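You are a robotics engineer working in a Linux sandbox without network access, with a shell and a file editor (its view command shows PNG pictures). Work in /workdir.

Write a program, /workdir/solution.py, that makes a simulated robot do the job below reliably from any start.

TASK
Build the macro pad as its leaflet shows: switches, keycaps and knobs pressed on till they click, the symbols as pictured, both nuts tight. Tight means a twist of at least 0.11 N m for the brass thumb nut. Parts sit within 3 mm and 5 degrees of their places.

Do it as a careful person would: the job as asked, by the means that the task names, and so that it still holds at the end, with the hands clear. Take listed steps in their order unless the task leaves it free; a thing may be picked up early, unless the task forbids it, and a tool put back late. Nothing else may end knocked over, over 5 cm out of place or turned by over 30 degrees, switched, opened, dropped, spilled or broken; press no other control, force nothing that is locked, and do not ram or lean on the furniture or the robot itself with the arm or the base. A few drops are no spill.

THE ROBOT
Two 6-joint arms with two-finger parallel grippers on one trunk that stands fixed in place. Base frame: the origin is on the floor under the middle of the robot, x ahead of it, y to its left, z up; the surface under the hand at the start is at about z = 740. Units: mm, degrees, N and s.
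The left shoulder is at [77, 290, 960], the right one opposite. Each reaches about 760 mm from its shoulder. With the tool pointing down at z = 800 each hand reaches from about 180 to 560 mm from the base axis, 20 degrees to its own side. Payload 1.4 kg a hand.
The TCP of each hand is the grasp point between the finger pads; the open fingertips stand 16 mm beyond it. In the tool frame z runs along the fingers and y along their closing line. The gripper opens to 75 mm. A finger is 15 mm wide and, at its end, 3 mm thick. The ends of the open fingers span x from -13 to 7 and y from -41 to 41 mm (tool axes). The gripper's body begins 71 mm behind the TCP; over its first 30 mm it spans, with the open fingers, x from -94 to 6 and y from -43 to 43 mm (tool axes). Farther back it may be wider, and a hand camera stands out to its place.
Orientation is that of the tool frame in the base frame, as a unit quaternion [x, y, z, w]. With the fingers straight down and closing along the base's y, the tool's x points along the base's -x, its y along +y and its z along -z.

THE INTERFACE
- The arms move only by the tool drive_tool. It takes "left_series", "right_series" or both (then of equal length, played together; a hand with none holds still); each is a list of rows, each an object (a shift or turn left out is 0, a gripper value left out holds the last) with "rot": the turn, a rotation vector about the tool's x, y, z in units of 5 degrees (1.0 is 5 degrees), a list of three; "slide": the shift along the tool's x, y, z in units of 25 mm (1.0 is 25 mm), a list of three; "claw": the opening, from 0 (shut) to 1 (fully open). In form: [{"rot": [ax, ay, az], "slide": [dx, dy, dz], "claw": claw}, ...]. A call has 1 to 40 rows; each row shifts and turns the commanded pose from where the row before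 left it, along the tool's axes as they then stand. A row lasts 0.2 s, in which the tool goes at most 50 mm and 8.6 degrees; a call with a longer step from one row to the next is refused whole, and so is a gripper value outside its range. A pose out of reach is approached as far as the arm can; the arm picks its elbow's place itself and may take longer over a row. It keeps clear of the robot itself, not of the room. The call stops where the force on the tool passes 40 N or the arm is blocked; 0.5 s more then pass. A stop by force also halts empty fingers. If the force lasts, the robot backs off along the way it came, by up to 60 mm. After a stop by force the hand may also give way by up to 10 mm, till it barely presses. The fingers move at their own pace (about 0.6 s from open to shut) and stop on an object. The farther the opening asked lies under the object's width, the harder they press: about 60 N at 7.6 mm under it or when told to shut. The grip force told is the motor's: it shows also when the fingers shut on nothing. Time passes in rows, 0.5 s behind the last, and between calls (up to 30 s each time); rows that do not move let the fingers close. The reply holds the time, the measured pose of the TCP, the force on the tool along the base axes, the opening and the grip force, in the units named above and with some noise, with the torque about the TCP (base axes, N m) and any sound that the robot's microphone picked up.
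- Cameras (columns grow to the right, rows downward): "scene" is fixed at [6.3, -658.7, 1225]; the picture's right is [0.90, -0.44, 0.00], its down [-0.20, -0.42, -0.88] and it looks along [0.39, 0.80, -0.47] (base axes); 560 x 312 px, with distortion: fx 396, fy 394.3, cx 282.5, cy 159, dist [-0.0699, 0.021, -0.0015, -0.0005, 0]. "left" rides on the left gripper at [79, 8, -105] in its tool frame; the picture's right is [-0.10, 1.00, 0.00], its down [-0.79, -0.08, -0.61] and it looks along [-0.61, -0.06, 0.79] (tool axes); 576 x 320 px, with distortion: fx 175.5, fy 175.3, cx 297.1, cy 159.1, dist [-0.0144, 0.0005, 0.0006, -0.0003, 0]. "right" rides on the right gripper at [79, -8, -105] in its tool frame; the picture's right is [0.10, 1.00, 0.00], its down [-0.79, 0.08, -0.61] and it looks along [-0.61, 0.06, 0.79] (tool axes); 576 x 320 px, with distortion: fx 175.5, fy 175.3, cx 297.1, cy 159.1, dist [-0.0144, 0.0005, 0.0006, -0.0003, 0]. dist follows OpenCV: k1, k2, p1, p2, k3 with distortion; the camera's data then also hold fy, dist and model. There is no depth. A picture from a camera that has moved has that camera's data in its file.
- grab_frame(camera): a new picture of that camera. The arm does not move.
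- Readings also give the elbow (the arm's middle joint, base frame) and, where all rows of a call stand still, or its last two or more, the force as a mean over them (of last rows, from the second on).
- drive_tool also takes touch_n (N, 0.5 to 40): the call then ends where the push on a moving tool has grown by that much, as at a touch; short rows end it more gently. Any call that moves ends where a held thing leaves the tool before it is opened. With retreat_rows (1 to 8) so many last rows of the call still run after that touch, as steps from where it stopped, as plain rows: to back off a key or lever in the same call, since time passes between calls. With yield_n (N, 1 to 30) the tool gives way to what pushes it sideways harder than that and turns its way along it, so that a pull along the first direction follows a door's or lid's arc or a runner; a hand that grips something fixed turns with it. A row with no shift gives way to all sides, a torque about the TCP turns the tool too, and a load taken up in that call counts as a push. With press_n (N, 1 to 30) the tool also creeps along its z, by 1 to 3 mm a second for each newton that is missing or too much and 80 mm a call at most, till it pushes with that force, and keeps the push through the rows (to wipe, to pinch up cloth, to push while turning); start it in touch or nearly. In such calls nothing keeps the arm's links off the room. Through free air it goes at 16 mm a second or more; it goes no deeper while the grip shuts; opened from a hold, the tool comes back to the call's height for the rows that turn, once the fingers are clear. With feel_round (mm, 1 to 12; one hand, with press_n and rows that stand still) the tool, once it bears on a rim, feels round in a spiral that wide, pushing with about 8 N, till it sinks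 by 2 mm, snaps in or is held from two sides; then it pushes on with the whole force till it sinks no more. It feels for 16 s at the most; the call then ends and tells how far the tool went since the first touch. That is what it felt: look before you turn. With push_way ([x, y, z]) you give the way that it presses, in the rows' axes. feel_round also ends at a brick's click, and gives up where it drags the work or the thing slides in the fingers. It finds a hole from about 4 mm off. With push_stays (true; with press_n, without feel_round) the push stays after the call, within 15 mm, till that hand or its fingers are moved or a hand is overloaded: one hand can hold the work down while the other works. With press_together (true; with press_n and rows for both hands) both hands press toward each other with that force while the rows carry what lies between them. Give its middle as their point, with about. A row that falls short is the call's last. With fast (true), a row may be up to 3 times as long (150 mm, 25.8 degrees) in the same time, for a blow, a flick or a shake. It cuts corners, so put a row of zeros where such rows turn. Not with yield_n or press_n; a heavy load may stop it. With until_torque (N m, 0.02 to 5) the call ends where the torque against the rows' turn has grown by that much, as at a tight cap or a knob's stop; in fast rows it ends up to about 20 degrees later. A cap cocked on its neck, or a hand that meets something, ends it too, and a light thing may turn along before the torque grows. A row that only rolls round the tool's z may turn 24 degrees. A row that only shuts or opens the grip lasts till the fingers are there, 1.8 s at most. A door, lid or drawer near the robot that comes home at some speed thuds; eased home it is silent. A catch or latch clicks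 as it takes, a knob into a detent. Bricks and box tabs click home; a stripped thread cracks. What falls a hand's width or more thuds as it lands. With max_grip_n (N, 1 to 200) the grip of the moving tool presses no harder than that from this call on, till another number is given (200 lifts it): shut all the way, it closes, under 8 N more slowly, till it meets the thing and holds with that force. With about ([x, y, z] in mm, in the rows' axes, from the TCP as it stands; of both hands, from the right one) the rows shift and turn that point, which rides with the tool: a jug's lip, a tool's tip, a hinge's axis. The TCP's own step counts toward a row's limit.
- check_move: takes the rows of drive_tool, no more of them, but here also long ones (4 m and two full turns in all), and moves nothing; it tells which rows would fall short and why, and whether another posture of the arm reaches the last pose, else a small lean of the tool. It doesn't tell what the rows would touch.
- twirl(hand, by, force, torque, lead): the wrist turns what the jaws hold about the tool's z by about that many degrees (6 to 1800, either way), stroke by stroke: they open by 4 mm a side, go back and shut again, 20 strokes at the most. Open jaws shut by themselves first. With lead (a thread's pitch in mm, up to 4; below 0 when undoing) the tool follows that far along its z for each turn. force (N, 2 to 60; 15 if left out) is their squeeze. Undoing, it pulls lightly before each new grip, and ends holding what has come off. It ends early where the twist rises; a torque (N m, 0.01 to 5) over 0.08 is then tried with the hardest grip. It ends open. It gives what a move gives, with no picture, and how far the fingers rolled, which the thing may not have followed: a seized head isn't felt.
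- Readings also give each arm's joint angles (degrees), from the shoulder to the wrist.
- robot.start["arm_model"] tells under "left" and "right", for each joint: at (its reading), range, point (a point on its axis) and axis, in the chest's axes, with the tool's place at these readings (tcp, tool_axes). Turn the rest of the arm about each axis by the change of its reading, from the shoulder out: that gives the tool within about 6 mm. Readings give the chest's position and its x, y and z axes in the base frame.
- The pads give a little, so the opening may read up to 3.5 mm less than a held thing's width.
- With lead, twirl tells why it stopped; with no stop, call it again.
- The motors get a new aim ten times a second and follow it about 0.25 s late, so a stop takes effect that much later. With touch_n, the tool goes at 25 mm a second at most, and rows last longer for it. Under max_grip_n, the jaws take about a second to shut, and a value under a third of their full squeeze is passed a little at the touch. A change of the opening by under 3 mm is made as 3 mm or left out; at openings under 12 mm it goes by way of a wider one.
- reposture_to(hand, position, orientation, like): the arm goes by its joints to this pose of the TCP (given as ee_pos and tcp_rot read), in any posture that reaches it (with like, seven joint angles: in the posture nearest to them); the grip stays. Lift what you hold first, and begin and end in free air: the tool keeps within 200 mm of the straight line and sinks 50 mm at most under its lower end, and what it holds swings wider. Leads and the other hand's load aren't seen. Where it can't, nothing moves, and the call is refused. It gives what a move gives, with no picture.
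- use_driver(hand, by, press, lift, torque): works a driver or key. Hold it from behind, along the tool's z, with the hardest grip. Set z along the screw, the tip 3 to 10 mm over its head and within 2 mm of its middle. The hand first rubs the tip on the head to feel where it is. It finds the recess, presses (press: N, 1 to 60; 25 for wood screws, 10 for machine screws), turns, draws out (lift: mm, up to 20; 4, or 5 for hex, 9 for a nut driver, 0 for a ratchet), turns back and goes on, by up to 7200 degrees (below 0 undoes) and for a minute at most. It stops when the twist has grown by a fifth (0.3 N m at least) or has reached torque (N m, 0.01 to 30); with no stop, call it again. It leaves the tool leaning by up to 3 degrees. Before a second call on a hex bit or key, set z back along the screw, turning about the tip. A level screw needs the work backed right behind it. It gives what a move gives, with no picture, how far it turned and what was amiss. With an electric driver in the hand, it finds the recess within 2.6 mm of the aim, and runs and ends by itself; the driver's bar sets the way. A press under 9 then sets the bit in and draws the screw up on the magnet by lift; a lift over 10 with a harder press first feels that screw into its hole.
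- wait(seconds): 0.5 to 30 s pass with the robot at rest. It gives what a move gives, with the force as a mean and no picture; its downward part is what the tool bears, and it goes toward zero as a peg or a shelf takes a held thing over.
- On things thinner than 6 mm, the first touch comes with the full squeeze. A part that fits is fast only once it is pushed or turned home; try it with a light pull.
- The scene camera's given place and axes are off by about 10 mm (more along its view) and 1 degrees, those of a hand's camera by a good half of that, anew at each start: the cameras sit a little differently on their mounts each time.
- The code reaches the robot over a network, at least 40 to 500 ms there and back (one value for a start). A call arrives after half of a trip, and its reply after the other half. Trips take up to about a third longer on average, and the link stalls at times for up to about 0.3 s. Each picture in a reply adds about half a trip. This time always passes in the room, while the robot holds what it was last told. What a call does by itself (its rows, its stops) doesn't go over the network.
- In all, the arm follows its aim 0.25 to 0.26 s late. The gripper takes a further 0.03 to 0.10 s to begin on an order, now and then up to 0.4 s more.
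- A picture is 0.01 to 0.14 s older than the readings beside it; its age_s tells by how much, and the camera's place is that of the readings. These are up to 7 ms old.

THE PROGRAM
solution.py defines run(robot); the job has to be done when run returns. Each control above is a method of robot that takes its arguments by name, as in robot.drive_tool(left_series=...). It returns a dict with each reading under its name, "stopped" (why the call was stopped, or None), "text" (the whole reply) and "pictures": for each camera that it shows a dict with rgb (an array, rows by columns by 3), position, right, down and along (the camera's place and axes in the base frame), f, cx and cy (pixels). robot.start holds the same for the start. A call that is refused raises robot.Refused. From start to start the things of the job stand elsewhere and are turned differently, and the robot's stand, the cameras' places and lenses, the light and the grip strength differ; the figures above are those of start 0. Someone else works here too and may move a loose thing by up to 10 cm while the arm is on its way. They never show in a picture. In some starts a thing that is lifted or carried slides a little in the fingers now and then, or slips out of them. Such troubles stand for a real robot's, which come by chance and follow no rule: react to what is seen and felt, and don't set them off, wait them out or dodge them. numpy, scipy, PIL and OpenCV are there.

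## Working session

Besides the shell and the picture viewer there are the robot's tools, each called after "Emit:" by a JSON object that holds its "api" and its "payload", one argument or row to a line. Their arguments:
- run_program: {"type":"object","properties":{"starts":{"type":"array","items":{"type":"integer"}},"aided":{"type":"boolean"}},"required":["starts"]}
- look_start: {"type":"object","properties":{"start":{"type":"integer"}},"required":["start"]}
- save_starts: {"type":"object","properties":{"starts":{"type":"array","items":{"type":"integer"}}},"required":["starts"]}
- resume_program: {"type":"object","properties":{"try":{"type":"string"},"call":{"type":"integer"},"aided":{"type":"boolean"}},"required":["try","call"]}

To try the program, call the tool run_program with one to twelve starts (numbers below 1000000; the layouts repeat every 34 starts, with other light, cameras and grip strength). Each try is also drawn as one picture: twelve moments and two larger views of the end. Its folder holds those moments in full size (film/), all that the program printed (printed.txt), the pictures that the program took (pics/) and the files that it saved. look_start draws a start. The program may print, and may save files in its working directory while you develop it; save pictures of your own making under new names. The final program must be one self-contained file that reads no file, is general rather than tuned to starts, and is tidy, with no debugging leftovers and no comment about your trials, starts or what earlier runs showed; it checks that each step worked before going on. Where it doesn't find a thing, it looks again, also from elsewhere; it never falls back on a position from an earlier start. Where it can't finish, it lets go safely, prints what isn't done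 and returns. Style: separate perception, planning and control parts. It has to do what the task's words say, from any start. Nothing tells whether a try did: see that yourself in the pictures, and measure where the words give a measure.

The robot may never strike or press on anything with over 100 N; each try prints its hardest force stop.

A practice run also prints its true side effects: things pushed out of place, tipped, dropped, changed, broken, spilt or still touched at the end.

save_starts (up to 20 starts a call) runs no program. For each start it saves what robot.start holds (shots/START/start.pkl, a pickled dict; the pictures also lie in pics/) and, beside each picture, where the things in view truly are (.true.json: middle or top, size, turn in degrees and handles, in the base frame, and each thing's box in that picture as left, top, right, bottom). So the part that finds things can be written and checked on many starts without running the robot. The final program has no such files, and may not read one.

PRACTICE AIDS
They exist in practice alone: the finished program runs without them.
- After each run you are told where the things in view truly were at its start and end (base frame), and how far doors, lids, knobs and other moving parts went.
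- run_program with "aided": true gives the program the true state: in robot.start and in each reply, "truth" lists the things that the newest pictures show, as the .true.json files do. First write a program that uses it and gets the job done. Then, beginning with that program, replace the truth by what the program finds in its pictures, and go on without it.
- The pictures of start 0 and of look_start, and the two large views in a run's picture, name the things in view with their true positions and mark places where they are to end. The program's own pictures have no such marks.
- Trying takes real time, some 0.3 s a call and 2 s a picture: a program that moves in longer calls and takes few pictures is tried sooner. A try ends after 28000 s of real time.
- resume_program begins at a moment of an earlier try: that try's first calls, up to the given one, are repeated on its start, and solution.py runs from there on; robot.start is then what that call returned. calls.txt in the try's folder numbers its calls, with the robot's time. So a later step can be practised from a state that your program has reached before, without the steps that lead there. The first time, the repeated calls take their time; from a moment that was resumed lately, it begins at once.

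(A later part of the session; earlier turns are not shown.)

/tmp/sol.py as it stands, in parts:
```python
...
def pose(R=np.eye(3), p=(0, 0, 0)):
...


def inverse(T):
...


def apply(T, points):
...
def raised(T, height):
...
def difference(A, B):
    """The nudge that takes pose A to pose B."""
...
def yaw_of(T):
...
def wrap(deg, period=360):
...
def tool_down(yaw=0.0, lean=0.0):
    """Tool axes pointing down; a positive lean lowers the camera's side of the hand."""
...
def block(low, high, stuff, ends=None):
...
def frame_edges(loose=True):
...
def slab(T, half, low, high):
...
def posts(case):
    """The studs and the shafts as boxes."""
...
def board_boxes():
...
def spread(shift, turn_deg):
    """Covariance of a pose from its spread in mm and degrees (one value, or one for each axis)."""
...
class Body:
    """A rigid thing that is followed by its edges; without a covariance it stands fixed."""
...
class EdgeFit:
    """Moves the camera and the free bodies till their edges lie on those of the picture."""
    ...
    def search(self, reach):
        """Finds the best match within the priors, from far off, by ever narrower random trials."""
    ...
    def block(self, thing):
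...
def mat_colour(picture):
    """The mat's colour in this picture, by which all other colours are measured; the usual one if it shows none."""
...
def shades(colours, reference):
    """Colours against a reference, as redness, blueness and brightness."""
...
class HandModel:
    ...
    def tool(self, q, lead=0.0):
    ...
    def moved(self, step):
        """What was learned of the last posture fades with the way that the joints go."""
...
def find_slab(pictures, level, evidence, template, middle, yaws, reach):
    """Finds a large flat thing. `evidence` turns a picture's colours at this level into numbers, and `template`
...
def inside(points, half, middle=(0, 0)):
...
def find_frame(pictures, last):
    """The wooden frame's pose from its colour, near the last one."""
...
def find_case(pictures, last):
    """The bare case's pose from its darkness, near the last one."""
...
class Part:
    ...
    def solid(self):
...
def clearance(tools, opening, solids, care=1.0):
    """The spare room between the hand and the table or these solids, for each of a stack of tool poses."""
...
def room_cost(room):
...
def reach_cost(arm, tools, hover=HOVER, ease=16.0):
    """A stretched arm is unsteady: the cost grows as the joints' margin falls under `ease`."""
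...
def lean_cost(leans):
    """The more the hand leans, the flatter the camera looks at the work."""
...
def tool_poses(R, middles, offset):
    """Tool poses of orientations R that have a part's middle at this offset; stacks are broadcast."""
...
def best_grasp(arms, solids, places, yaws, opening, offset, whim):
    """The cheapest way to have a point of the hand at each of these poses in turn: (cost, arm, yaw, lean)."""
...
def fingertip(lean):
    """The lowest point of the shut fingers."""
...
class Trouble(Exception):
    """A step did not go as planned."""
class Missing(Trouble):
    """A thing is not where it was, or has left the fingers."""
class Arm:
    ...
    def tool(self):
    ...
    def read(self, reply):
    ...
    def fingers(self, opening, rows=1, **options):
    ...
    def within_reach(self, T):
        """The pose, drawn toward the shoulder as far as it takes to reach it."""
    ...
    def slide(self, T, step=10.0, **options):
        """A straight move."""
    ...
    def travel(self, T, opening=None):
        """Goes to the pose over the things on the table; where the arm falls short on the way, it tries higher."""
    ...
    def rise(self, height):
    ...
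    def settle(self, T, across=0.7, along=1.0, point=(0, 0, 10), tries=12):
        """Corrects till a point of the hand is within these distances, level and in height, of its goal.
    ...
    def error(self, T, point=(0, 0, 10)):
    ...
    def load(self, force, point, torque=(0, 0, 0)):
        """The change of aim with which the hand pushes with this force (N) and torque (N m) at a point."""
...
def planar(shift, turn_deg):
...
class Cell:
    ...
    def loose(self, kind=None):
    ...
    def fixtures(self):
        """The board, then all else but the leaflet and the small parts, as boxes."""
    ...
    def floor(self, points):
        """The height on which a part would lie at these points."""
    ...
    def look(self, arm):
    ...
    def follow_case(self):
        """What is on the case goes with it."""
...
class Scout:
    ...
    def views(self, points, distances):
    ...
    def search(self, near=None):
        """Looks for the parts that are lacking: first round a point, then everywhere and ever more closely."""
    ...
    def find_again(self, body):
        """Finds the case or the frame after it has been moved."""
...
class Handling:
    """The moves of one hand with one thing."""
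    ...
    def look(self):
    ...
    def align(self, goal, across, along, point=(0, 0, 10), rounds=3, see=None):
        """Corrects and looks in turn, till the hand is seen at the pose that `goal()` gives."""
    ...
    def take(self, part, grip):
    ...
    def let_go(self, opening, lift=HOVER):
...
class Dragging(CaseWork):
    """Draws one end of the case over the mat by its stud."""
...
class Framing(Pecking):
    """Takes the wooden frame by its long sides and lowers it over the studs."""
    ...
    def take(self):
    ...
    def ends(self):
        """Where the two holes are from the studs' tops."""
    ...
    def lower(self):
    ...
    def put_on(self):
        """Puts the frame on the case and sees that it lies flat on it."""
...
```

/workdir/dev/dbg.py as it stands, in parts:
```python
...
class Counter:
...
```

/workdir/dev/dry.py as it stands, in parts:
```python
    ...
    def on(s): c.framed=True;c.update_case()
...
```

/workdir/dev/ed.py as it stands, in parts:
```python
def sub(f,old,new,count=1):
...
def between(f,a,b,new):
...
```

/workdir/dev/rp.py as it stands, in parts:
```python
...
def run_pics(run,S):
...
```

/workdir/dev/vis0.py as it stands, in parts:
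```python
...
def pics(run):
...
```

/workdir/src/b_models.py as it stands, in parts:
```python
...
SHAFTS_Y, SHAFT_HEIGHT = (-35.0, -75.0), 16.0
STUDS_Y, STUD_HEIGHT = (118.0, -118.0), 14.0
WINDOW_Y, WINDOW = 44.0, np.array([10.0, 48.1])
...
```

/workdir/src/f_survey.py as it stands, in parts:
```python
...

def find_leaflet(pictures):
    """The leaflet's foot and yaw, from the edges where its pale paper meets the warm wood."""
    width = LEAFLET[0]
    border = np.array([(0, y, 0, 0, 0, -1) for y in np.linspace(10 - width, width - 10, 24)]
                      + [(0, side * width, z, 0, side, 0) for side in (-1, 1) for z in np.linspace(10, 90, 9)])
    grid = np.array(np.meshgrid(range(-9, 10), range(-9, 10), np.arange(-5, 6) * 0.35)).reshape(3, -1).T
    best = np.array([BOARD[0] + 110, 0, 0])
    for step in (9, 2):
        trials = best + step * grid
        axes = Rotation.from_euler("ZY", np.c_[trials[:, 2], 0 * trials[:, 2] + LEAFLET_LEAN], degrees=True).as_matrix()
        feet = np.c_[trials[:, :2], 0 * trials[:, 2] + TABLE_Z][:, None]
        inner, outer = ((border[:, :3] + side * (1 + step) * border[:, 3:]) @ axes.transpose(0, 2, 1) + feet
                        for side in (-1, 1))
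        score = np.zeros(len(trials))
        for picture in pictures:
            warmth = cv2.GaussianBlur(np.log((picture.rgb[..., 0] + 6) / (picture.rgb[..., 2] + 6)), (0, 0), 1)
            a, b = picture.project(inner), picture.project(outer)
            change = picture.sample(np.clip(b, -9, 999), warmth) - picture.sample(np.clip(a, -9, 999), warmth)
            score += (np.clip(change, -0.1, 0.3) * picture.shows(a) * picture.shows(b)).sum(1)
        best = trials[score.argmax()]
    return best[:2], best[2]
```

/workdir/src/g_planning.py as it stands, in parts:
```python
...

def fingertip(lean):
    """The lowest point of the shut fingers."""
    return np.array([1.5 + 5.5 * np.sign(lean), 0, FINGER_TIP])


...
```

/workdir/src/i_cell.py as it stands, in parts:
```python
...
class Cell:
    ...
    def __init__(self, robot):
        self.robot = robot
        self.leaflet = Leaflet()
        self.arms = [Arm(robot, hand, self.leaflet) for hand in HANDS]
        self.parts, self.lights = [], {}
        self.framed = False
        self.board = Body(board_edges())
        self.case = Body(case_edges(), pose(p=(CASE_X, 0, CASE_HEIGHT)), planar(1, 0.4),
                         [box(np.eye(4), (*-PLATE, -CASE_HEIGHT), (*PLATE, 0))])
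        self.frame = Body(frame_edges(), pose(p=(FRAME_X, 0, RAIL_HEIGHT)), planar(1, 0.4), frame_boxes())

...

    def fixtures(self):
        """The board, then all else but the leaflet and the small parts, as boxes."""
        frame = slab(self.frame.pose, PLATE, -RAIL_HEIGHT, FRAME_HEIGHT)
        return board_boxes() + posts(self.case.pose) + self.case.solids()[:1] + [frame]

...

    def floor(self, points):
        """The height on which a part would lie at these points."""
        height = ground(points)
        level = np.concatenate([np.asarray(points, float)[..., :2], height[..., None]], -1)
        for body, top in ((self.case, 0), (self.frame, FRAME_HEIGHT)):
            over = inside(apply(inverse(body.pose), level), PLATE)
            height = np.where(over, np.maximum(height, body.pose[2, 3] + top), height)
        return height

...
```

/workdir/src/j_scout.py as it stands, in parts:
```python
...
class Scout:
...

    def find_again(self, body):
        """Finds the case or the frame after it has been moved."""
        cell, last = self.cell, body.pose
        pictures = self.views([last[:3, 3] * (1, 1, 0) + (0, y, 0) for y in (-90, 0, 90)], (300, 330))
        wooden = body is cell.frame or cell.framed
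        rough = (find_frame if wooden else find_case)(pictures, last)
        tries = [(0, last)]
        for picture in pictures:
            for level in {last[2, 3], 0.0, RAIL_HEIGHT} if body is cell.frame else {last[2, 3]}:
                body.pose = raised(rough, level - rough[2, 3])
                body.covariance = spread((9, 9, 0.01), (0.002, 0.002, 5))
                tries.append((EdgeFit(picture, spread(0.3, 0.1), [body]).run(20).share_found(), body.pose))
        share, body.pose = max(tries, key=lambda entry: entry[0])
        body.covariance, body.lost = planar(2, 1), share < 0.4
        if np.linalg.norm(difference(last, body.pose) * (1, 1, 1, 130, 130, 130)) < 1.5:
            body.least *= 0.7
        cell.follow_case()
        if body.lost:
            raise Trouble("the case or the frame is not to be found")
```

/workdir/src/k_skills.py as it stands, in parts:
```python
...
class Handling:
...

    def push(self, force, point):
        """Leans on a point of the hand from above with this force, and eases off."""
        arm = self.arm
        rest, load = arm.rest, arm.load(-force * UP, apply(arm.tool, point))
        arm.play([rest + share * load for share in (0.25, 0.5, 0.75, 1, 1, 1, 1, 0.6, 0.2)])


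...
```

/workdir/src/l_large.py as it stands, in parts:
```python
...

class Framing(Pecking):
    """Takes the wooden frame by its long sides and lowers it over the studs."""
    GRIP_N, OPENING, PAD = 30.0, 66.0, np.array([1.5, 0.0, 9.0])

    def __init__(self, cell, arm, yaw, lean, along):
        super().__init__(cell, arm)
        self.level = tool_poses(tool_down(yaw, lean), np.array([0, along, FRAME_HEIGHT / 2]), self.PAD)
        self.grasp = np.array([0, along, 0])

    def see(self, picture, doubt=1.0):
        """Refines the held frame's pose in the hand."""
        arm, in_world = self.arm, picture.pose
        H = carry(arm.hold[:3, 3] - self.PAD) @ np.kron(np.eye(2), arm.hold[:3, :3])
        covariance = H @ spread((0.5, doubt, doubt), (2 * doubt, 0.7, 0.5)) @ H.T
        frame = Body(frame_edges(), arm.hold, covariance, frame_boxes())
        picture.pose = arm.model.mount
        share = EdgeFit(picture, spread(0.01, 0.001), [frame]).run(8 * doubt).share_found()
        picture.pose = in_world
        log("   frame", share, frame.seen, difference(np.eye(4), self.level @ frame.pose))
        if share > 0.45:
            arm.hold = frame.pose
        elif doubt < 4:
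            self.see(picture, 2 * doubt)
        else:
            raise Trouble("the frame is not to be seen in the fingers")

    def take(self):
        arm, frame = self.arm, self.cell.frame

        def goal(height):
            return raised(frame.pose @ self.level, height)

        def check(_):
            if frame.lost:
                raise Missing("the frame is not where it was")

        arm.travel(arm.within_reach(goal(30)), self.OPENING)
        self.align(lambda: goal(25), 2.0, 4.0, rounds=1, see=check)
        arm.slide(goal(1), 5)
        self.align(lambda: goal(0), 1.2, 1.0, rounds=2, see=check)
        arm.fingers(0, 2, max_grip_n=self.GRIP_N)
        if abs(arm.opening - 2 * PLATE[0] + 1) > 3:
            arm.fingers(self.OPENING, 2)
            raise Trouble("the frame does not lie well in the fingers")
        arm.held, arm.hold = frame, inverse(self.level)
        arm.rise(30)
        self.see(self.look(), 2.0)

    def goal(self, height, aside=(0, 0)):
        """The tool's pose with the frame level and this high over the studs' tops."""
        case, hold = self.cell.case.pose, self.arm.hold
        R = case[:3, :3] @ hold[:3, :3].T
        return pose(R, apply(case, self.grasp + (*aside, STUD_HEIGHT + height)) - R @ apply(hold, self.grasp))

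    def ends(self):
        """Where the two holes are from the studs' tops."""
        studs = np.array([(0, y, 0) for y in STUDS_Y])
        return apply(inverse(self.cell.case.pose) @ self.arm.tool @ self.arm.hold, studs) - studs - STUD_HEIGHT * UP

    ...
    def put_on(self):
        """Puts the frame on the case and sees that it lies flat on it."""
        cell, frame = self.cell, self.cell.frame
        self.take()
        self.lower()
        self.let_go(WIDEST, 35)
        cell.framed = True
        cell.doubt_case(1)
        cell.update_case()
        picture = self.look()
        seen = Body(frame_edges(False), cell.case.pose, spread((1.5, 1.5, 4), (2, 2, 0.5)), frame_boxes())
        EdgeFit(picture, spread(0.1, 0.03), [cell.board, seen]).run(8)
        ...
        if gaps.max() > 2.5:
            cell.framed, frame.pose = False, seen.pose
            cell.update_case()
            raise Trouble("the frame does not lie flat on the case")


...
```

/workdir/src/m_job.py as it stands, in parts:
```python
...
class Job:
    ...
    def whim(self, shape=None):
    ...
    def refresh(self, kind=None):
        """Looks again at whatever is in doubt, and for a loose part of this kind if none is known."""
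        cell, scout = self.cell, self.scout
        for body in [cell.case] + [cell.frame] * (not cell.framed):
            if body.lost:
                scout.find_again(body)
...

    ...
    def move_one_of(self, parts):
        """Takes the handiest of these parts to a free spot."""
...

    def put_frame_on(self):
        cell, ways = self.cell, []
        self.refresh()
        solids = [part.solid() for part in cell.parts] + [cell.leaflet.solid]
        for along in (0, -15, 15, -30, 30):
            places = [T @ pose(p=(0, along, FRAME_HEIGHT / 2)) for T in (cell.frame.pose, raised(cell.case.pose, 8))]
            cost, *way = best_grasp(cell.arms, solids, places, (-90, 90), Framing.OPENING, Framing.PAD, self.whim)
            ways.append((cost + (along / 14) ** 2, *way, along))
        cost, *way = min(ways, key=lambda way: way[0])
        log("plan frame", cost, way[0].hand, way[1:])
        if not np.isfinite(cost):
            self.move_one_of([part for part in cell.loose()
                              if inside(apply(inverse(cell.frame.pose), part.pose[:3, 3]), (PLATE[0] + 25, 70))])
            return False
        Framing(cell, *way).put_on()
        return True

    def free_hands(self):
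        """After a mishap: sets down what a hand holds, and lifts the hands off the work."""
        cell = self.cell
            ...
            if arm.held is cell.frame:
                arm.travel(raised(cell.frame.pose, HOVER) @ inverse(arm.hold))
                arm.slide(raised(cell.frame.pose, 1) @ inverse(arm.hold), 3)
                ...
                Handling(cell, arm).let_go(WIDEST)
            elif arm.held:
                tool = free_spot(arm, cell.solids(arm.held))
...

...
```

```bash
cd /workdir; sed -n 215,351p src/c_tracking.py; cat dev/rp.py | head -60; python - <<'E'
import pickle
f=open('/workdir/runs/049_start300/pics.pk','rb')
import numpy as np
while True:
    try: d=pickle.load(f)
    except EOFError: break
    if 446<=d['n']<=520:
        T=[(t['name'][:12],np.round(t['p']).tolist(),t['yaw'],t['tilt']) for t in d['truth'] if 'frame' in t['name'] or 'case' in t['name']]
        F=d['frame'];print(d['n'],T,np.round(F[:3,3],1),round(np.degrees(np.arctan2(F[1,0],F[0,0])),1))
E
```

```text
    def __init__(self, edges, T=np.eye(4), covariance=None, boxes=()):
        self.edges, self.pose, self.covariance, self.boxes = edges, T, covariance, boxes
        self.seen, self.found, self.lost = 0, 0, False
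        self.least = 0.25                 # with a smaller share of its edges found, it is taken to have been moved

    def solids(self):
        return [(self.pose @ T, half) for T, half in self.boxes]


class EdgeFit:
    """Moves the camera and the free bodies till their edges lie on those of the picture."""
    STEP = 0.5

    def __init__(self, picture, covariance, bodies, screens=()):
        self.picture, self.bodies, self.screens = picture, bodies, list(screens)
        self.free = [picture] + [body for body in bodies if body.covariance is not None]
        self.first = [thing.pose for thing in self.free]
        self.prior = np.zeros((6 * len(self.free),) * 2)
        for i, block in enumerate([covariance] + [body.covariance for body in self.free[1:]]):
            self.prior[6 * i:6 * i + 6, 6 * i:6 * i + 6] = block
        self.root = np.linalg.cholesky(self.prior)
        self.x = np.zeros(len(self.prior))
        self.covariance = self.prior

    def _set(self, x):
        self.x = x
        for thing, first, step in zip(self.free, self.first, (self.root @ x).reshape(-1, 6)):
            thing.pose = nudged(first, step)

    def _look(self, reach, lines):
        """For every visible sample: how the picture answers along its normal, and its Jacobian."""
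        picture = self.picture
        owner = np.concatenate([np.full(len(body.edges), i) for i, body in enumerate(self.bodies)])
        rows = np.vstack([np.c_[apply(body.pose, body.edges[:, :3]),
                                (body.edges[:, 3:12].reshape(-1, 3) @ body.pose[:3, :3].T).reshape(-1, 9),
                                body.edges[:, 12:]] for body in self.bodies])
        X, kind = rows[:, :3], rows[:, 15]
        view = unit(picture.eye - X)
        front, other = (view * rows[:, 6:9]).sum(1), (view * rows[:, 9:12]).sum(1)
        local = picture.local(X)
        keep = np.where(kind < CREASE, front * other < 0, front > 0.15) & (local[:, 2] > 20)
        keep &= (kind != LINE) | (lines & (front * picture.K[0, 0] > 0.45 * local[:, 2]))
        keep[keep] = picture.shows(picture.project_local(local[keep])[None])[0] if keep.any() else []
        outward = np.where(kind[:, None] < CREASE, rows[:, 6:9] + rows[:, 9:12], rows[:, 9:12])
        boxes = self.screens + [solid for body in self.bodies for solid in body.solids()]
        keep[keep] = ~behind(picture.eye, X[keep] + 0.8 * outward[keep] + 0.2 * view[keep], boxes)
        rows, X, kind, local, owner, outward = (a[keep] for a in (rows, X, kind, local, owner, outward))
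        if not len(rows):
            return None

        uv = picture.project_local(local)
        tangent = unit(picture.project(X + 0.5 * rows[:, 3:6]) - uv)
        normal = tangent[:, ::-1] * (1, -1)
        normal *= np.sign(((picture.project(X + outward) - uv) * normal).sum(1))[:, None]
        offsets = np.arange(-reach - 2, reach + 2.1, self.STEP)
        path = uv[:, None] + normal[:, None] * offsets[:, None]
        width = np.where(kind == LINE, 2.5, 1.0)[:, None, None] * tangent[:, None]
        colours = sum(picture.sample(path + k * width) for k in (-1, -0.5, 0, 0.5, 1)) / 5
        value = np.einsum("ijk,ik->ij", colours, rows[:, 12:15])
        light = colours.mean(2)
        light = (light[:, :-8] + light[:, 8:]) / 2 + 10
        step = value[:, 2:-6] - value[:, 6:-2]
        ridge = value[:, 4:-4] - (value[:, :-8] + value[:, 8:]) / 2
        answer = np.select([kind[:, None] == LINE, kind[:, None] == GLOSSY], [ridge, np.abs(step)], step)
        clear = picture.shows(path)
        answer *= clear[:, :-8] & clear[:, 8:]

        pull = np.c_[normal, -(normal * local[:, :2]).sum(1) / local[:, 2]] * picture.K[0, 0] / local[:, 2:]
        pull = pull @ picture.pose[:3, :3].T
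        J = np.zeros((len(X), len(self.x)))
        J[:, :6] = -np.c_[pull, np.cross(X - picture.eye, pull)]
        for i, body in enumerate(self.free[1:], 1):
            own = owner == self.bodies.index(body)
            J[own, 6 * i:6 * i + 6] = np.c_[pull, np.cross(X - body.pose[:3, 3], pull)][own]
        return offsets[4:-4], answer, answer / light, J @ self.root, kind, owner

    def search(self, reach):
        """Finds the best match within the priors, from far off, by ever narrower random trials."""
        seen = self._look(reach, False)
        if seen is None:
            return
        offsets, _, strength, J, _, _ = seen
        strength, J = strength[::2], J[::2]
        score = np.clip(strength - 0.2, 0, 0.8).astype(np.float32)
        random = np.random.default_rng(0)
        mean, root = self.x, 1.3 * np.eye(len(self.x))
        for blur in reach / self.STEP * 0.3 * 0.72 ** np.arange(7):
            width = 2 * int(blur) + 1
            soft = cv2.blur(cv2.dilate(score, np.ones((1, width))), (width, 1), borderType=cv2.BORDER_CONSTANT)
            trials = mean + random.standard_normal((500, len(mean))) @ root.T
            index = np.rint(((trials - self.x) @ J.T - offsets[0]) / self.STEP).astype(int)
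            total = soft[np.arange(len(J)), np.clip(index, 0, len(offsets) - 1)].sum(1) - 0.5 * (trials ** 2).sum(1)
            best = trials[np.argsort(-total)[:40]]
            mean = best.mean(0)
            root = np.linalg.cholesky(0.75 * np.cov(best.T) + 0.25 * root @ root.T)
        self._set(mean)

    def refine(self, reach, lines=False):
        """Robust least squares on the nearest edges."""
        seen = self._look(reach, lines)
        if seen is None:
            return
        offsets, answer, strength, J, kind, owner = seen
        peak = (answer[:, 1:-1] >= answer[:, :-2]) & (answer[:, 1:-1] > answer[:, 2:])
        peak &= (answer[:, :-2] > 0) & (answer[:, 2:] > 0) & (strength[:, 1:-1] > 0.35)
        merit = peak * np.minimum(strength[:, 1:-1], 1.5) * np.exp(-0.5 * (offsets[1:-1] / (0.7 * reach)) ** 2)
        at, each = merit.argmax(1) + 1, np.arange(len(J))
        left, top, right = (answer[each, at + k] for k in (-1, 0, 1))
        miss = offsets[at] + self.STEP * 0.5 * (left - right) / np.minimum(left - 2 * top + right, -1e-6)
        trust = peak.any(1) * np.minimum(strength[each, at], 1) / np.where(kind == LINE, 0.9, 0.7) ** 2
        step = np.zeros(len(self.x))
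        for scale in np.geomspace(max(reach / 2, 0.4), max(reach / 6, 0.4), 5):
            weight = trust / (1 + ((miss - J @ step) / scale) ** 2) ** 2
            normal = (J.T * weight) @ J + np.eye(len(step))
            step = np.linalg.solve(normal, (J.T * weight) @ miss - self.x)
        self.covariance = self.root @ np.linalg.solve(normal, self.root.T)
        good = (trust > 0) & (np.abs(miss - J @ step) < 0.8)
        for i, body in enumerate(self.bodies):
            own = (owner == i) & (kind != LINE)
            body.seen, body.found = own.sum(), (own & good).sum()
        self._set(self.x + step)

    def run(self, reach):
        while reach > 5:
            self.search(reach)
            reach /= 2.5
        for reach, lines in ((4, False), (2.5, False), (2, True), (1.5, True)):
            self.refine(reach, lines)
        return self

    def block(self, thing):
        i = 6 * self.free.index(thing)
        return self.covariance[i:i + 6, i:i + 6]

    def share_found(self):
        return sum(body.found for body in self.bodies) / (sum(body.seen for body in self.bodies) + 10)
from lib import *
def run_pics(run,S):
    d=sorted(glob.glob(f'/workdir/runs/{int(run):03d}_start{S}*'))[0];M=[]
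    with open(d+'/pics.pk','rb') as f:
        while 1:
            try: M.append(pickle.load(f))
            except EOFError: break
    F=sorted([f for f in glob.glob(d+'/pics/*.png') if not os.path.basename(f).startswith('000_')],key=lambda f:int(os.path.basename(f).split('_')[0]))
    F=F[len(F)-len(M):] if len(F)>=len(M) else F
    return {m['n']:dict(m,file=f) for m,f in zip(M,F)}
def pic(m):
    p=Picture.__new__(Picture);p.rgb=cv2.imread(m['file'])[...,::-1].astype(np.float32);p.height,p.width=p.rgb.shape[:2];p.K,p.dist=m['K'],m['dist'];p.hidden=np.zeros((p.height,p.width),np.uint8)
    p.pose=m['mount']
    for h in hand_hulls(m['opening']): p.hide(h)
    p.scenery=scenery(m['case'],m.get('frame',pose(p=(FRAME_X,0,RAIL_HEIGHT))));p.pose=m['pose'];p.light=None;p.shade=1.0;p.usual_light=np.full(3,p.rgb.mean());p.n=m["n"];p.located=m['located'];assert m['hand'] in m['file'];return p
def crop(p,P,mm=17,size=150,label=''):
    uv=p.project(P);r=mm*p.K[0,0]/p.local(P)[2]
    u,v=np.meshgrid(np.linspace(-r,r,size)+uv[0],np.linspace(-r,r,size)+uv[1])
    im=cv2.remap(p.rgb.astype(np.uint8),u.astype(np.float32),v.astype(np.float32),cv2.INTER_CUBIC)[::-1,::-1,::-1].copy()
    im=np.clip(im*min(2.5,110/np.median(p.rgb)),0,255).astype(np.uint8)
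    cv2.putText(im,label or str(p.n),(2,10),0,0.35,(255,0,255),1);return im
def tip(m): return apply(m['pose']@inverse(m['mount']),(1.5,0,13))
if __name__=='__main__':
    # rp.py run start mode n...   mode: f (full, edges) | t (tip crop) | x,y,z (crop at a point)
    a=sys.argv;M=run_pics(a[1],a[2]);ims=[]
    N=[]
    for w in a[4:]: N+=[n for n in M if int(w.split('-')[0])<=n<=int(w.split('-')[-1])]
    for n in N:
        m=M[n];p=pic(m)
        if a[3]=='f':
            im=draw_edges(p,[Body(case_edges(),m['case']),Body(board_edges())],1)[::-1,::-1].copy();cv2.putText(im,str(n),(2,12),0,.45,(255,0,255),1);ims.append(im)
        elif a[3][0]=='t': ims.append(crop(p,tip(m),float(a[3][1:] or 30),200))
        else:
            v=list(map(float,a[3].split(',')));ims.append(crop(p,np.array(v[:3]),(v+[25])[3],200))
    mont(ims,'/workdir/v/a.png',2 if a[3]=='f' else min(6,len(ims)),1)
def moves(d):
    M=[]
    with open(d+'/moves.pk','rb') as f:
        while 1:
            try: M.append(pickle.load(f))
            except EOFError: break
    return M
449 [('wooden top f', [-60.0, 0.0, 13.0], -90.0, 0)] [-59.6   0.1   9.9] -0.1
452 [('wooden top f', [-60.0, 0.0, 13.0], -90.0, 0)] [-59.6   0.1   9.9] -0.0
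455 [('wooden top f', [-61.0, 1.0, 41.0], -90.0, 0)] [-8.7 -2.   9.9] -0.0
461 [('wooden top f', [-31.0, -2.0, 19.0], -90.0, 12), ('macro pad ca', [19.0, -1.0, 18.0], -91.0, 0)] [-8.7 -2.   9.9] -0.0
463 [('wooden top f', [-31.0, -2.0, 19.0], -90.0, 12), ('macro pad ca', [19.0, -1.0, 18.0], -91.0, 0)] [-8.7 -2.   9.9] -0.0
465 [('wooden top f', [-31.0, -2.0, 19.0], -90.0, 12), ('macro pad ca', [19.0, -1.0, 18.0], -91.0, 0)] [-30.1  -1.2  10. ] -0.6
469 [('wooden top f', [-31.0, -2.0, 19.0], -90.0, 12), ('macro pad ca', [19.0, -1.0, 18.0], -91.0, 0)] [-30.5  -3.9  10. ] -0.5
479 [('wooden top f', [-30.0, -2.0, 18.0], -91.0, 12), ('macro pad ca', [19.0, -1.0, 18.0], -91.0, 0)] [-30.3  -4.   10. ] -0.4
488 [('wooden top f', [-28.0, -2.0, 19.0], -91.0, 12), ('macro pad ca', [19.0, -1.0, 18.0], -91.0, 0)] [-30.2  -4.   10. ] -0.4
494 [('wooden top f', [-33.0, -1.0, 18.0], -91.0, 11), ('macro pad ca', [19.0, -1.0, 18.0], -91.0, 0)] [-30.4  -4.1  10. ] -0.6
504 [('wooden top f', [-32.0, -1.0, 18.0], -91.0, 11), ('macro pad ca', [19.0, -1.0, 18.0], -91.0, 0)] [-30.4  -4.2  10. ] -0.6
513 [('wooden top f', [-32.0, -1.0, 18.0], -91.0, 11), ('macro pad ca', [19.0, -1.0, 18.0], -91.0, 0)] [-30.8  -4.3  10. ] -0.6
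```

```bash
cd /workdir/dev; export OMP_NUM_THREADS=1 OPENBLAS_NUM_THREADS=1; cat > yawstat.py <<'E'
import pickle,glob,sys,collections,numpy as np,re
rows=[]
for d in sorted(glob.glob('/workdir/runs/0[34]*_start*')+glob.glob('/workdir/runs/0[5-9]*_start*')):
    if int(d.split('/')[-1][:3])<int(sys.argv[1]): continue
    try: f=open(d+'/pics.pk','rb')
    except OSError: continue
    last={}
    while True:
        try: m=pickle.load(f)
        except Exception: break
        T={t['name']:t for t in m['truth']}
        ref=[t for t in T.values() if 'frame' in t['name']]
        if not ref or abs(ref[0]['p'][2]-23)>1.5: continue
        for n,t in T.items():
            if 'keycap' in n and abs(t['p'][2]-33)<0.8 and t['tilt']<6: last[n]=((t['yaw']-ref[0]['yaw']+180)%360-180,t['tilt'])
    log=open(d+'/log.txt').read().splitlines()
    for n,(y,tl) in last.items():
        c=n.split()[0]
        pl=[l for l in log if f'plan fit {c} keycap' in l]
        rows.append((d.split('/')[-1],c,y,tl,re.findall(r'\((.*?)\)',pl[-1])[0]+pl[-1].split(')')[-1] if pl else ''))
print(len(rows),sorted(collections.Counter(int(round(r[2])) for r in rows).items()),sorted(collections.Counter(r[3] for r in rows).items()))
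for r in rows:
    if abs(r[2])>=3: print(r)
E
python yawstat.py 40; grep -l "frame is not where\|slipped" ../runs/04*/log.txt | wc -l; ls -d ../runs/04* | wc -l; grep -h -B3 "slipped" ../runs/0[34]*/log.txt | grep "left the tool" | cut -c1-60
```

```text
214 [(-4, 1), (-2, 3), (-1, 49), (0, 122), (1, 32), (2, 4), (3, 2), (4, 1)] [(0, 214)]
('041_start10', 'blue', 4.0, 0, 'left y-150 l10 o28 sq1 c0.0 1.53 -90.0 ')
('047_start23', 'yellow', 3.0, 0, 'right y86 l30 o28 sq1 c0.1 2.27 90.0 ')
('047_start26', 'white', 3.0, 0, 'right y-75 l20 o28 sq1 c0.2 4.09 90.0 ')
('049_start301', 'green', -4.0, 0, 'left y-46 l45 o28 sq1 c0.1 7.86 -90.0 ')
5
60
132 reply stopped in row 6 (right hand): the held thing left
150 reply stopped in row 7 (right hand): the held thing left
744 reply stopped in row 4 (left hand): the held thing left 
875 reply stopped in row 1 (right hand): the held thing left
935 reply heard: thud stopped in row 25 (left hand): the hel
539 reply stopped in row 6 (left hand): the held thing left 
456 reply stopped in row 8 (left hand): the held thing left 
408 reply stopped in row 7 (right hand): the held thing left
890 reply heard: thud stopped in row 30 (right hand): the he
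```

```bash
cd /workdir/dev; export OMP_NUM_THREADS=1 OPENBLAS_NUM_THREADS=1; cat > yawstat2.py <<'E'
from rp import *
import re
def chk(run,S,c,verbose=True):
    d=sorted(glob.glob(f'/workdir/runs/{int(run):03d}_start{S}*'))[0];M=run_pics(run,S)
    L=open(d+'/log.txt').read().splitlines()
    i=max(i for i,l in enumerate(L) if f'plan fit {c} keycap' in l)
    out=[]
    for l in L[i:]:
        if 'DONE' in l or 'TROUBLE' in l: break
        w=l.split()
        if w[1] in('peck','gauge','pressed'):
            n=int(re.search(r'#(\d+)',l).group(1));m=M[n];tool=m['pose']@inverse(m['mount']);T=tool@m['hold']
            t=[t for t in m['truth'] if t['name'].startswith(c)]
            if not t: continue
            out.append((w[1],n,wrap(yaw_of(T)+90-yaw_of(m['case'])),wrap(t[0]['yaw']+90-yaw_of(m['case'])),m['hold'][0,3],m['opening']))
            if verbose: print(w[1],n,'est %.1f true %.1f holdx %.1f op %.1f'%out[-1][2:])
    return out
if __name__=='__main__':
    for a in (('41',10,'blue'),('47',23,'yellow'),('47',26,'white'),('49',301,'green')): print(a);chk(*a)
    A=[]
    for d in sorted(glob.glob('/workdir/runs/04[579]_start*')):
        run,S=d.split('/')[-1].split('_start')
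        for c in 'white green red blue yellow'.split():
            try: A+=[o[2:] for o in chk(run,S,c,False) if o[0]=='peck']
            except Exception as e: pass
    A=np.array(A);print(len(A),'est sd',A[:,0].std(),'true sd',A[:,1].std(),'diff sd',(A[:,1]-A[:,0]).std(),np.sort(np.abs(A[:,1]-A[:,0]))[-12:].round(1),np.sort(np.abs(A[:,0]))[-12:].round(1))
E
python yawstat2.py
```

```text
('41', 10, 'blue')
gauge 1558 est 0.2 true -0.2 holdx 1.4 op 17.5
gauge 1560 est -0.1 true -0.2 holdx 0.5 op 17.5
peck 1564 est -0.3 true -0.2 holdx 0.7 op 17.5
pressed 1567 est -0.6 true -1.2 holdx 0.7 op 17.5
('47', 23, 'yellow')
gauge 1064 est 0.5 true 2.8 holdx 4.5 op 17.5
gauge 1066 est -0.0 true 2.8 holdx 2.3 op 17.5
gauge 1068 est -0.3 true 1.8 holdx 3.1 op 17.5
peck 1073 est 0.3 true 2.8 holdx 3.2 op 17.5
pressed 1075 est 0.3 true 2.8 holdx 3.2 op 17.5
('47', 26, 'white')
gauge 1204 est -0.2 true 2.9 holdx 6.6 op 17.5
gauge 1206 est -0.2 true 2.9 holdx 7.0 op 17.5
peck 1211 est 0.4 true 3.0 holdx 7.0 op 17.5
pressed 1213 est 0.4 true 3.0 holdx 7.0 op 17.5
('49', 301, 'green')
gauge 869 est 0.2 true -2.9 holdx 8.8 op 15.9
gauge 871 est 0.2 true -2.9 holdx 8.5 op 15.9
peck 876 est -0.5 true -4.0 holdx 8.4 op 15.9
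pressed 878 est -0.6 true -4.0 holdx 8.4 op 15.9
285 est sd 0.19541866265705882 true sd 0.763982800695705 diff sd 0.7088664676762484 [1.5 1.6 1.7 1.7 1.7 1.9 2.  2.1 2.3 2.5 2.6 3.4] [0.4 0.4 0.4 0.5 0.5 0.5 0.5 0.5 0.5 0.5 0.6 0.6]
```

```bash
cd /workdir/dev; cat ed.py; grep -n "find_frame\|find_case\|best_grasp(" ../src/*.py; grep -n "def nudged" -A6 ../src/a_geometry.py; grep -n "def carry" -A8 ../src/*.py; sed -n 1,12p ../src/a_geometry.py; awk '$1>=1555 && $1<=1640' ../runs/041_start10/log.txt | cut -c1-170 | head -20
```

```text
def sub(f,old,new,count=1):
    import glob
    p=glob.glob(f'/workdir/src/{f}_*.py')[0];s=open(p).read()
    assert s.count(old)>=1,(f,old[:60]);assert count==0 or s.count(old)==count,(f,s.count(old),old[:60])
    open(p,'w').write(s.replace(old,new))
def between(f,a,b,new):
    import glob
    p=glob.glob(f'/workdir/src/{f}_*.py')[0];s=open(p).read();assert s.count(a)==1,(s.count(a),a)
    i=s.index(a);j=s.index(b,i+1) if b else len(s);open(p,'w').write(s[:i]+new+s[j:])
../src/f_survey.py:109:def find_frame(pictures, last):
../src/f_survey.py:122:def find_case(pictures, last):
../src/g_planning.py:365:def best_grasp(arms, solids, places, yaws, opening, offset, whim):
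../src/j_scout.py:194:        rough = (find_frame if wooden else find_case)(pictures, last)
../src/m_job.py:102:        cost, arm, yaw, lean = best_grasp(cell.arms, solids, places, YAWS, Dragging.OPENING, Dragging.PAD, self.whim)
../src/m_job.py:167:        cost, arm, yaw, lean = best_grasp(cell.arms, solids, [top], YAWS, 0, fingertip(0), self.whim)
../src/m_job.py:187:            cost, *way = best_grasp(cell.arms, solids, places, (-90, 90), Framing.OPENING, Framing.PAD, self.whim)
84:def nudged(T, x):
85-    """T shifted by x[:3] and turned about its own origin by x[3:], both in the outer axes."""
86-    return pose(exp_rot(x[3:6]) @ T[:3, :3], T[:3, 3] + x[:3])
87-
88-
89-def difference(A, B):
90-    """The nudge that takes pose A to pose B."""
../src/a_geometry.py:94:def carry(offset):
../src/a_geometry.py-95-    """Turns a small nudge of one point of a rigid body into that of the point at this offset."""
../src/a_geometry.py-96-    G = np.eye(6)
../src/a_geometry.py-97-    G[:3, 3:] = np.cross(np.eye(3), offset).T
../src/a_geometry.py-98-    return G
../src/a_geometry.py-99-
../src/a_geometry.py-100-
../src/a_geometry.py-101-def yaw_of(T):
../src/a_geometry.py-102-    return np.degrees(np.arctan2(T[1, 0], T[0, 0]))
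"""Builds the macro pad: five switches, the frame, two thumb nuts, five keycaps and two knobs.

Perception  fits drawn models of the board, the case, the frame and the parts to the hand cameras' pictures,
            and learns from them where the hands truly are.
Planning    chooses views, grips and places where a part is put down to be turned over or gripped anew.
Control     drives the soft arms, feels each part into its seat and checks every step before the next.
"""
from contextlib import suppress
from functools import partial
from itertools import product

import cv2
1558    held 423 1.12 -0.81 -6.34 
1558 gauge [-24.0 0.0] [0.3 1.2 1.3] 3.80 [0.5 -0.7 13.5] #1558 <blue [3 24 34] y-91 t3> case[25.8 -3.4]-0.8
1560    held 424 -0.25 -0.17 -6.16 
1560 gauge [-24.0 0.0] [0.9 0.4 -0.3] 6.40 [0.7 -0.6 13.2] #1560 <blue [3 25 34] y-91 t2> case[25.8 -3.2]-0.8
1564 peck [0.00 0.00] [-2.2 -1.9 -1.5] 0.30 0 #1564 <blue [24 22 37] y-91 t2> case[26.1 -3.2]-0.8
1567    held 180 0.34 1.68 -7.84 
1567 pressed 0 3.74 0.34 #1567 <blue [27 22 34] y-92 t2> case[26.1 -3.2]-0.8
1570    height 215 260 [0.3 -0.2 8.1] [26.9 21.2 34.1]y-87t0 #1570 
1570 seen 8.11 0 <blue [26 22 34] y-87 t0> case[26.2 -3.2]-0.8
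1573 top [11.5 -4.8 -10.0] <yellow [26 3 33] y-91 t0> case[25.9 -3.2]-0.8
1575 top [7.7 1.3 0.5] <blue [26 21 34] y-88 t6> case[25.9 -3.1]-0.8
1577 top [-0.3 4.9 0.8] <blue [26 22 34] y-86 t5> case[25.8 -3.1]-0.8
1579 top [-0.3 2.6 1.1] <blue [26 21 34] y-86 t1> case[25.8 -3.1]-0.8
1581 top [-0.4 4.3 0.5] <blue [26 22 34] y-86 t6> case[25.8 -3.1]-0.8
1583 top [-0.1 -2.4 1.3] <blue [26 22 34] y-87 t1> case[25.8 -3.1]-0.8
1585    height 418 446 [0.5 -0.1 9.0] [26.6 21.2 34.0]y-89t0 #1585 
1585 seen 8.97 0 <yellow [26 2 33] y-91 t0> case[25.8 -3.0]-0.8
1588 top [0.2 -1.4 0.3] <blue [26 21 34] y-87 t0> case[25.8 -3.0]-0.8
1589 reply heard: snap 
1591    height 382 407 [0.4 -0.1 7.3] [26.5 21.6 33.0]y-88t0 #1591 
```

```bash
cd /workdir/dev; rm -rf /tmp/src049; cp -r ../src /tmp/src049; cat > e50.py <<'E'
from ed import *
# ---- perception
between('f','def find_frame(pictures, last):','def find_case(pictures, last):','''def find_frame(pictures, last):
    """The wooden frame's pose from its colour, near the last one and at its height."""
    def orange(picture, colours):
        return np.clip(shades(colours, mat_colour(picture))[:, 0], 0.3, 0.6) - 0.35

    def template(points):
        return 2.0 * inside(points, PLATE) - inside(points, PLATE + 14) - 2 * inside(points, WINDOW, (0, WINDOW_Y))

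    yaws = yaw_of(last) + np.arange(-180, 180, 3.0)
    top = find_slab(pictures, last[2, 3] + FRAME_HEIGHT, orange, template, last[:2, 3], yaws, 160)
    return raised(top, -FRAME_HEIGHT)


''')
sub('f','def find_leaflet(pictures):','''def match_body(pictures, body, guesses, doubt, screens):
    """Fits a large thing to the pictures, from each guess on. Returns the best share of its edges found, and its pose."""
    def fit(T, views, scale, reach):
        axes = np.kron(np.eye(2), T[:3, :3])
        body.pose, body.covariance, found, seen = T, scale ** 2 * axes @ doubt @ axes.T, 0, 10
        for picture in views:
            eye = picture.pose
            body.covariance = EdgeFit(picture, spread(0.3, 0.1), [body], screens).run(reach).block(body) * 2
            picture.pose, found, seen = eye, found + body.found, seen + body.seen
        return found / seen, body.pose

    rough = [fit(T, [picture], 1, 20) for T in guesses for picture in pictures]
    rough = sorted(rough, key=lambda entry: -entry[0])[:5]
    return max((fit(T, 2 * pictures, 0.3, 6) for _, T in rough), key=lambda entry: entry[0], default=(0, guesses[0]))


def find_leaflet(pictures):''')
between('j','    def find_again(self, body):',None,'''    def find_again(self, body):
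        """Finds the case or the frame after it has been moved. The loose frame may lie aslant on other things."""
        cell, last = self.cell, body.pose
        pictures = self.views([last[:3, 3] * (1, 1, 0) + (0, y, 0) for y in (-90, 0, 90)], (300, 330))
        if body is cell.frame:
            levels = (0, RAIL_HEIGHT, CASE_HEIGHT, CASE_HEIGHT + STUD_HEIGHT)
            guesses = [find_frame(pictures, raised(last, level - last[2, 3])) for level in levels]
            doubt, screens = spread((8, 8, 4), (1.5, 10, 4)), cell.case.solids()
        else:
            guesses = [(find_frame if cell.framed else find_case)(pictures, last)]
            doubt, screens = planar(9, 5), [] if cell.framed else cell.frame.solids()
        share, T = match_body(pictures, body, [last] + guesses, doubt, screens)
        log("found again", share, T, pictures)
        body.lost = share < 0.35
        body.pose, body.covariance = last if body.lost else T, 0.05 * doubt
        if not body.lost and np.linalg.norm(difference(last, T) * (1, 1, 1, 130, 130, 130)) < 1.5:
            body.least *= 0.7
        cell.follow_case()
        if body.lost:
            raise Trouble("the case or the frame is not to be found")
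''')
# ---- planning
between('g','def best_grasp(','def fingertip(','''def best_grasp(arms, solids, places, yaws, openings, offset, whim):
    """The cheapest way to have a point of the hand at each of these poses in turn: (cost, arm, yaw, lean)."""
    leans = LEANS[3:8]
    axes = np.array([[tool_down(yaw, lean) for lean in leans] for yaw in yaws])
    tools = np.array([T @ tool_poses(axes, np.zeros(3), offset) for T in places])
    room = np.min([clearance(tools[0].reshape(-1, 4, 4), opening, solids) for opening in openings], axis=0)
    costs = np.array([reach_cost(arm, tools, 15, 23).sum(0) for arm in arms])
    costs += room_cost(room).reshape(axes.shape[:2]) + lean_cost(leans) + whim(costs.shape)
    arm, yaw, lean = np.unravel_index(costs.argmin(), costs.shape)
    return costs.min(), arms[arm], yaws[yaw], leans[lean]


class FrameGrip:
    """One way to take the wooden frame: across its whole width, or by the bar on one `side` of its window.
    Where it lies on something, the fingers have to stay `higher`."""
    PAD = np.array([1.5, 0.0, 9.0])

    def __init__(self, cell, side, along, higher, whim):
        self.whole, self.width = not side, PLATE[0] - WINDOW[0] if side else 2 * PLATE[0]
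        self.point, self.opening = np.array([side * (PLATE[0] + WINDOW[0]) / 2, along, 0]), self.width + 10
        middle = self.point + (FRAME_HEIGHT / 2 + higher) * UP
        end = raised(cell.case.pose, 8) if self.whole else FRAME_HOME
        places = [T @ pose(p=middle) for T in (cell.frame.pose, end)]
        self.cost, self.arm, yaw, lean = best_grasp(cell.arms, cell.solids(cell.frame), places, (-90, 90),
                                                    (self.opening, self.width - 3), self.PAD, whim)
        self.cost += (along / 14) ** 2 + 2.5 * higher + 15 * abs(side)
        self.level = tool_poses(tool_down(yaw, lean), middle, self.PAD)


def best_frame_grip(cell, whim):
    places = [(0, along) for along in (0, -15, 15, -30, 30)] + list(product((-1, 1), (15, 30)))
    return min((FrameGrip(cell, *place, higher, whim) for place in places for higher in (0, 4.5, 6.5)),
               key=lambda grip: grip.cost)


''')
sub('b','STUDS_Y, STUD_HEIGHT =','FRAME_HOME = pose(p=(FRAME_X, 0, RAIL_HEIGHT))\nSTUDS_Y, STUD_HEIGHT =')
sub('i','Body(frame_edges(), pose(p=(FRAME_X, 0, RAIL_HEIGHT)), planar(1, 0.4)','Body(frame_edges(), FRAME_HOME, planar(1, 0.4)')
between('i','    def fixtures(self):','    def floor(','''    def fixtures(self, but=None):
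        """The board, then all else but the leaflet and the small parts, as boxes."""
        frame = [slab(self.frame.pose, PLATE, -RAIL_HEIGHT, FRAME_HEIGHT)] * (but is not self.frame)
        return board_boxes() + posts(self.case.pose) + self.case.solids()[:1] + frame

    def solids(self, but=None):
        """All that a hand could run into, the board first."""
        return ([(T, half, 0) for T, half in self.fixtures(but)] + [self.leaflet.solid]
                + [part.solid() for part in self.parts if part is not but])

''')
# ---- control
between('l','class Framing(Pecking):','    def see(self, picture, doubt','''class Framing(Pecking):
    """Takes the wooden frame by its long sides and lowers it over the studs."""
    GRIP_N, PAD = 30.0, FrameGrip.PAD

    def __init__(self, cell, grip):
        super().__init__(cell, grip.arm)
        self.grip = grip

''')
sub('l','self.level @ frame.pose))','self.grip.level @ frame.pose))')
between('l','    def take(self):\n        arm, frame = self.arm, self.cell.frame','    def ends(self)','''    def take(self):
        arm, frame, grip = self.arm, self.cell.frame, self.grip

        def goal(height):
            return frame.pose @ raised(grip.level, height)

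        def check(_):
            if frame.lost:
                raise Missing("the frame is not where it was")

        arm.travel(arm.within_reach(goal(30)), grip.opening)
        self.align(lambda: goal(25), 2.0, 4.0, rounds=1, see=check)
        arm.slide(goal(1), 5)
        self.align(lambda: goal(0), 1.2, 1.0, rounds=2, see=check)
        arm.fingers(0, 2, max_grip_n=self.GRIP_N)
        log("closed", arm.opening, grip.width, arm.error(goal(0)), frame.pose)
        if abs(arm.opening - grip.width + 1) > 3:
            arm.fingers(grip.opening, 2)
            frame.lost = True
            raise Trouble("the frame does not lie well in the fingers")
        arm.held, arm.hold = frame, inverse(grip.level)
        arm.rise(30)
        self.see(self.look(), 2.0)

    def goal(self, height, aside=(0, 0)):
        """The tool's pose with the frame level and this high over the studs' tops."""
        case, hold, point = self.cell.case.pose, self.arm.hold, self.grip.point
        R = case[:3, :3] @ hold[:3, :3].T
        return pose(R, apply(case, point + (*aside, STUD_HEIGHT + height)) - R @ apply(hold, point))

''')
sub('l','''        self.take()
        self.lower()
''','''        self.lower()
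''')
sub('l','"""Puts the frame on the case and sees','"""Puts the held frame on the case and sees')
sub('l','''            cell.framed, frame.pose = False, seen.pose
''','''            cell.framed, frame.pose, frame.lost = False, seen.pose, True
''')
sub('k','''    def push(self, force, point):''','''    def put_frame_back(self):
        """Lays the held frame on its rails."""
        arm, frame = self.arm, self.cell.frame
        arm.travel(arm.within_reach(raised(FRAME_HOME, HOVER) @ inverse(arm.hold)))
        arm.slide(raised(FRAME_HOME, 2) @ inverse(arm.hold), 3)
        arm.settle(FRAME_HOME @ inverse(arm.hold), 4.0, 1.5, tries=5)
        frame.pose, frame.covariance, frame.lost = FRAME_HOME, planar(3, 1.5), True
        self.let_go(arm.opening + 10)

    def push(self, force, point):''')
between('m','    def put_frame_on(self):','    def free_hands','''    def put_frame_on(self):
        """A frame that can only be taken by one bar is first laid back on its rails."""
        cell = self.cell
        self.refresh()
        grip = best_frame_grip(cell, self.whim)
        log("plan frame", grip.cost, grip.arm.hand, grip.point, grip.level)
        if not np.isfinite(grip.cost):
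            self.move_one_of([part for part in cell.loose()
                              if inside(apply(inverse(cell.frame.pose), part.pose[:3, 3]), (PLATE[0] + 25, 70))])
            return False
        framing = Framing(cell, grip)
        framing.take()
        if grip.whole:
            framing.put_on()
        else:
            framing.put_frame_back()
        return grip.whole

''')
between('m','''                arm.travel(raised(cell.frame.pose, HOVER)''','''            elif arm.held:''','''                Handling(cell, arm).put_frame_back()
''')
sub('m','for body in [cell.case] + [cell.frame] * (not cell.framed):\n            if body.lost:','for body in [cell.frame] * (not cell.framed) + [cell.case]:\n            if body.lost:')
sub('m','YAWS, Dragging.OPENING, Dragging.PAD, self.whim)','YAWS, [Dragging.OPENING], Dragging.PAD,\n                                          self.whim)')
sub('m','YAWS, 0, fingertip(0)','YAWS, [0], fingertip(0)')
E
python e50.py; cat lib.py | head -30; cat dry.py | head -60
```

```text
import os;os.environ["OPENBLAS_NUM_THREADS"]="1"
import glob,pickle,sys,time,json,os
sys.path.insert(0,'/workdir')
from mont import mont
for _f in sorted(glob.glob('/workdir/src/[a-z]_*.py')): exec(compile(open(_f).read(),_f,'exec'))
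cv2.setNumThreads(1)
np.set_printoptions(suppress=True,precision=2,linewidth=170)
def draw_edges(pic,bodies,s=2):
    im=cv2.resize(pic.rgb[...,::-1].astype(np.uint8),None,fx=s,fy=s,interpolation=cv2.INTER_CUBIC)
    for b in bodies:
        e=b.edges;X=apply(b.pose,e[:,:3]);v=(pic.eye-X)@b.pose[:3,:3]
        k=np.where(e[:,15]<2,(v*e[:,6:9]).sum(1)*(v*e[:,9:12]).sum(1)<0,True)&(pic.local(X)[:,2]>10)
        for (u,v),kind in zip((pic.project(X[k])+.5)*s-.5,e[k,15]):
            if 0<=u<im.shape[1]-1 and 0<=v<im.shape[0]-1: im[int(round(v)),int(round(u))]=(255,0,255) if kind<3 else (0,255,0)
    return im
def log(*w): pass
from off import *
def dry(n):
    r=R(n);j=Job(r);c=j.cell;o=np.array([t for t in r.truth if 'frame' in t['name']][0]['centre'])+[60,0,-13];out=[];t0=time.process_time()
    for a in c.arms: a.model.begin(pose(p=o))
    c.leaflet.stand((220,0),0)
    for t in r.truth:
        k=[k for k in KINDS if k.name in t['name']]
        if k:
            p=np.array(t['centre'])-o;Rm=rot_z(t['yaw'])@rot_x(t['tilt']);T=resting(k[0],Rm,p);T[2,3]=max(T[2,3],p[2]);c.parts.append(Part([(500,k[0],T)]))
    def move(part,grip,tool):
        T=tool@grip.hold;rest=min(part.kind.rests,key=lambda r:abs(r-tilt_of(T))-6*(r==0));Rm=T[:3,:3]
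        if tilt_of(T)%180>.1: Rm=turn(unit(np.cross(UP,Rm[:,2])),np.radians(rest-tilt_of(T)))@Rm
        out.append(f'm{tilt_of(part.pose):.0f}>{tilt_of(T):.0f}');part.pose=resting(part.kind,Rm,T[:3,3])
    j.move=move;j.free_hands=lambda:None;j.scout.search=lambda *a:None
    Handling.take=lambda s,p,g:setattr(s.arm,'held',p);Cell.use=lambda s,a:None
    def fit(s):
        m=s.arm.margin(Fitting.goal(s,0)) if 0 else 0
        s.part.seat=s.seat;s.part.fast=s.kind is not NUT;s.arm.held=None;c.update_case()
    Fitting.fit=fit
    def drag(s,y,target,yaw,lean):
        stud,pivot=apply(c.case.pose,[(0,y,0),(0,-y,0)]);along=unit(target-pivot)*np.sign(y);c.case.pose=pose(np.c_[np.cross(along,UP),along,UP],target-y*along);out.append(f'd{lean:.0f}')
    Dragging.drag=drag
    def on(s): c.framed=True;c.update_case()
    Framing.put_on=on;Tightening.tighten=lambda s:None;j.scout.height_in=lambda seat:seat.mouth-1
    def lg(tag,*w):
        if tag=='plan fit': out.append(f'{w[0].kind.name[0]}{w[2]:.0f}')
        if tag=='TROUBLE': out.append('!'+str(w[0])[:9].replace(' ',''));j.failures+=4
        if tag=='plan frame': out.append(f'F{w[0]:.0f}')
        if tag=='plan stroke': out.append(f'S{w[1]:.0f}/{w[2]-w[3]:.0f}')
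    lib.log=lg;lib.print=lambda *a:None
    for name,step in j.steps()[2:]:
        if not j.persist(step): out.append('XX'+name.replace(' ','')[:7])
    return f'{n} x{o[0]+55:.0f} {len(c.parts)} '+' '.join(out)+f' t{time.process_time()-t0:.0f}'
if __name__=='__main__':
    from multiprocessing import Pool
    for x in Pool(2).imap(dry,list(map(int,sys.argv[1:]))): print(x,flush=True)
```

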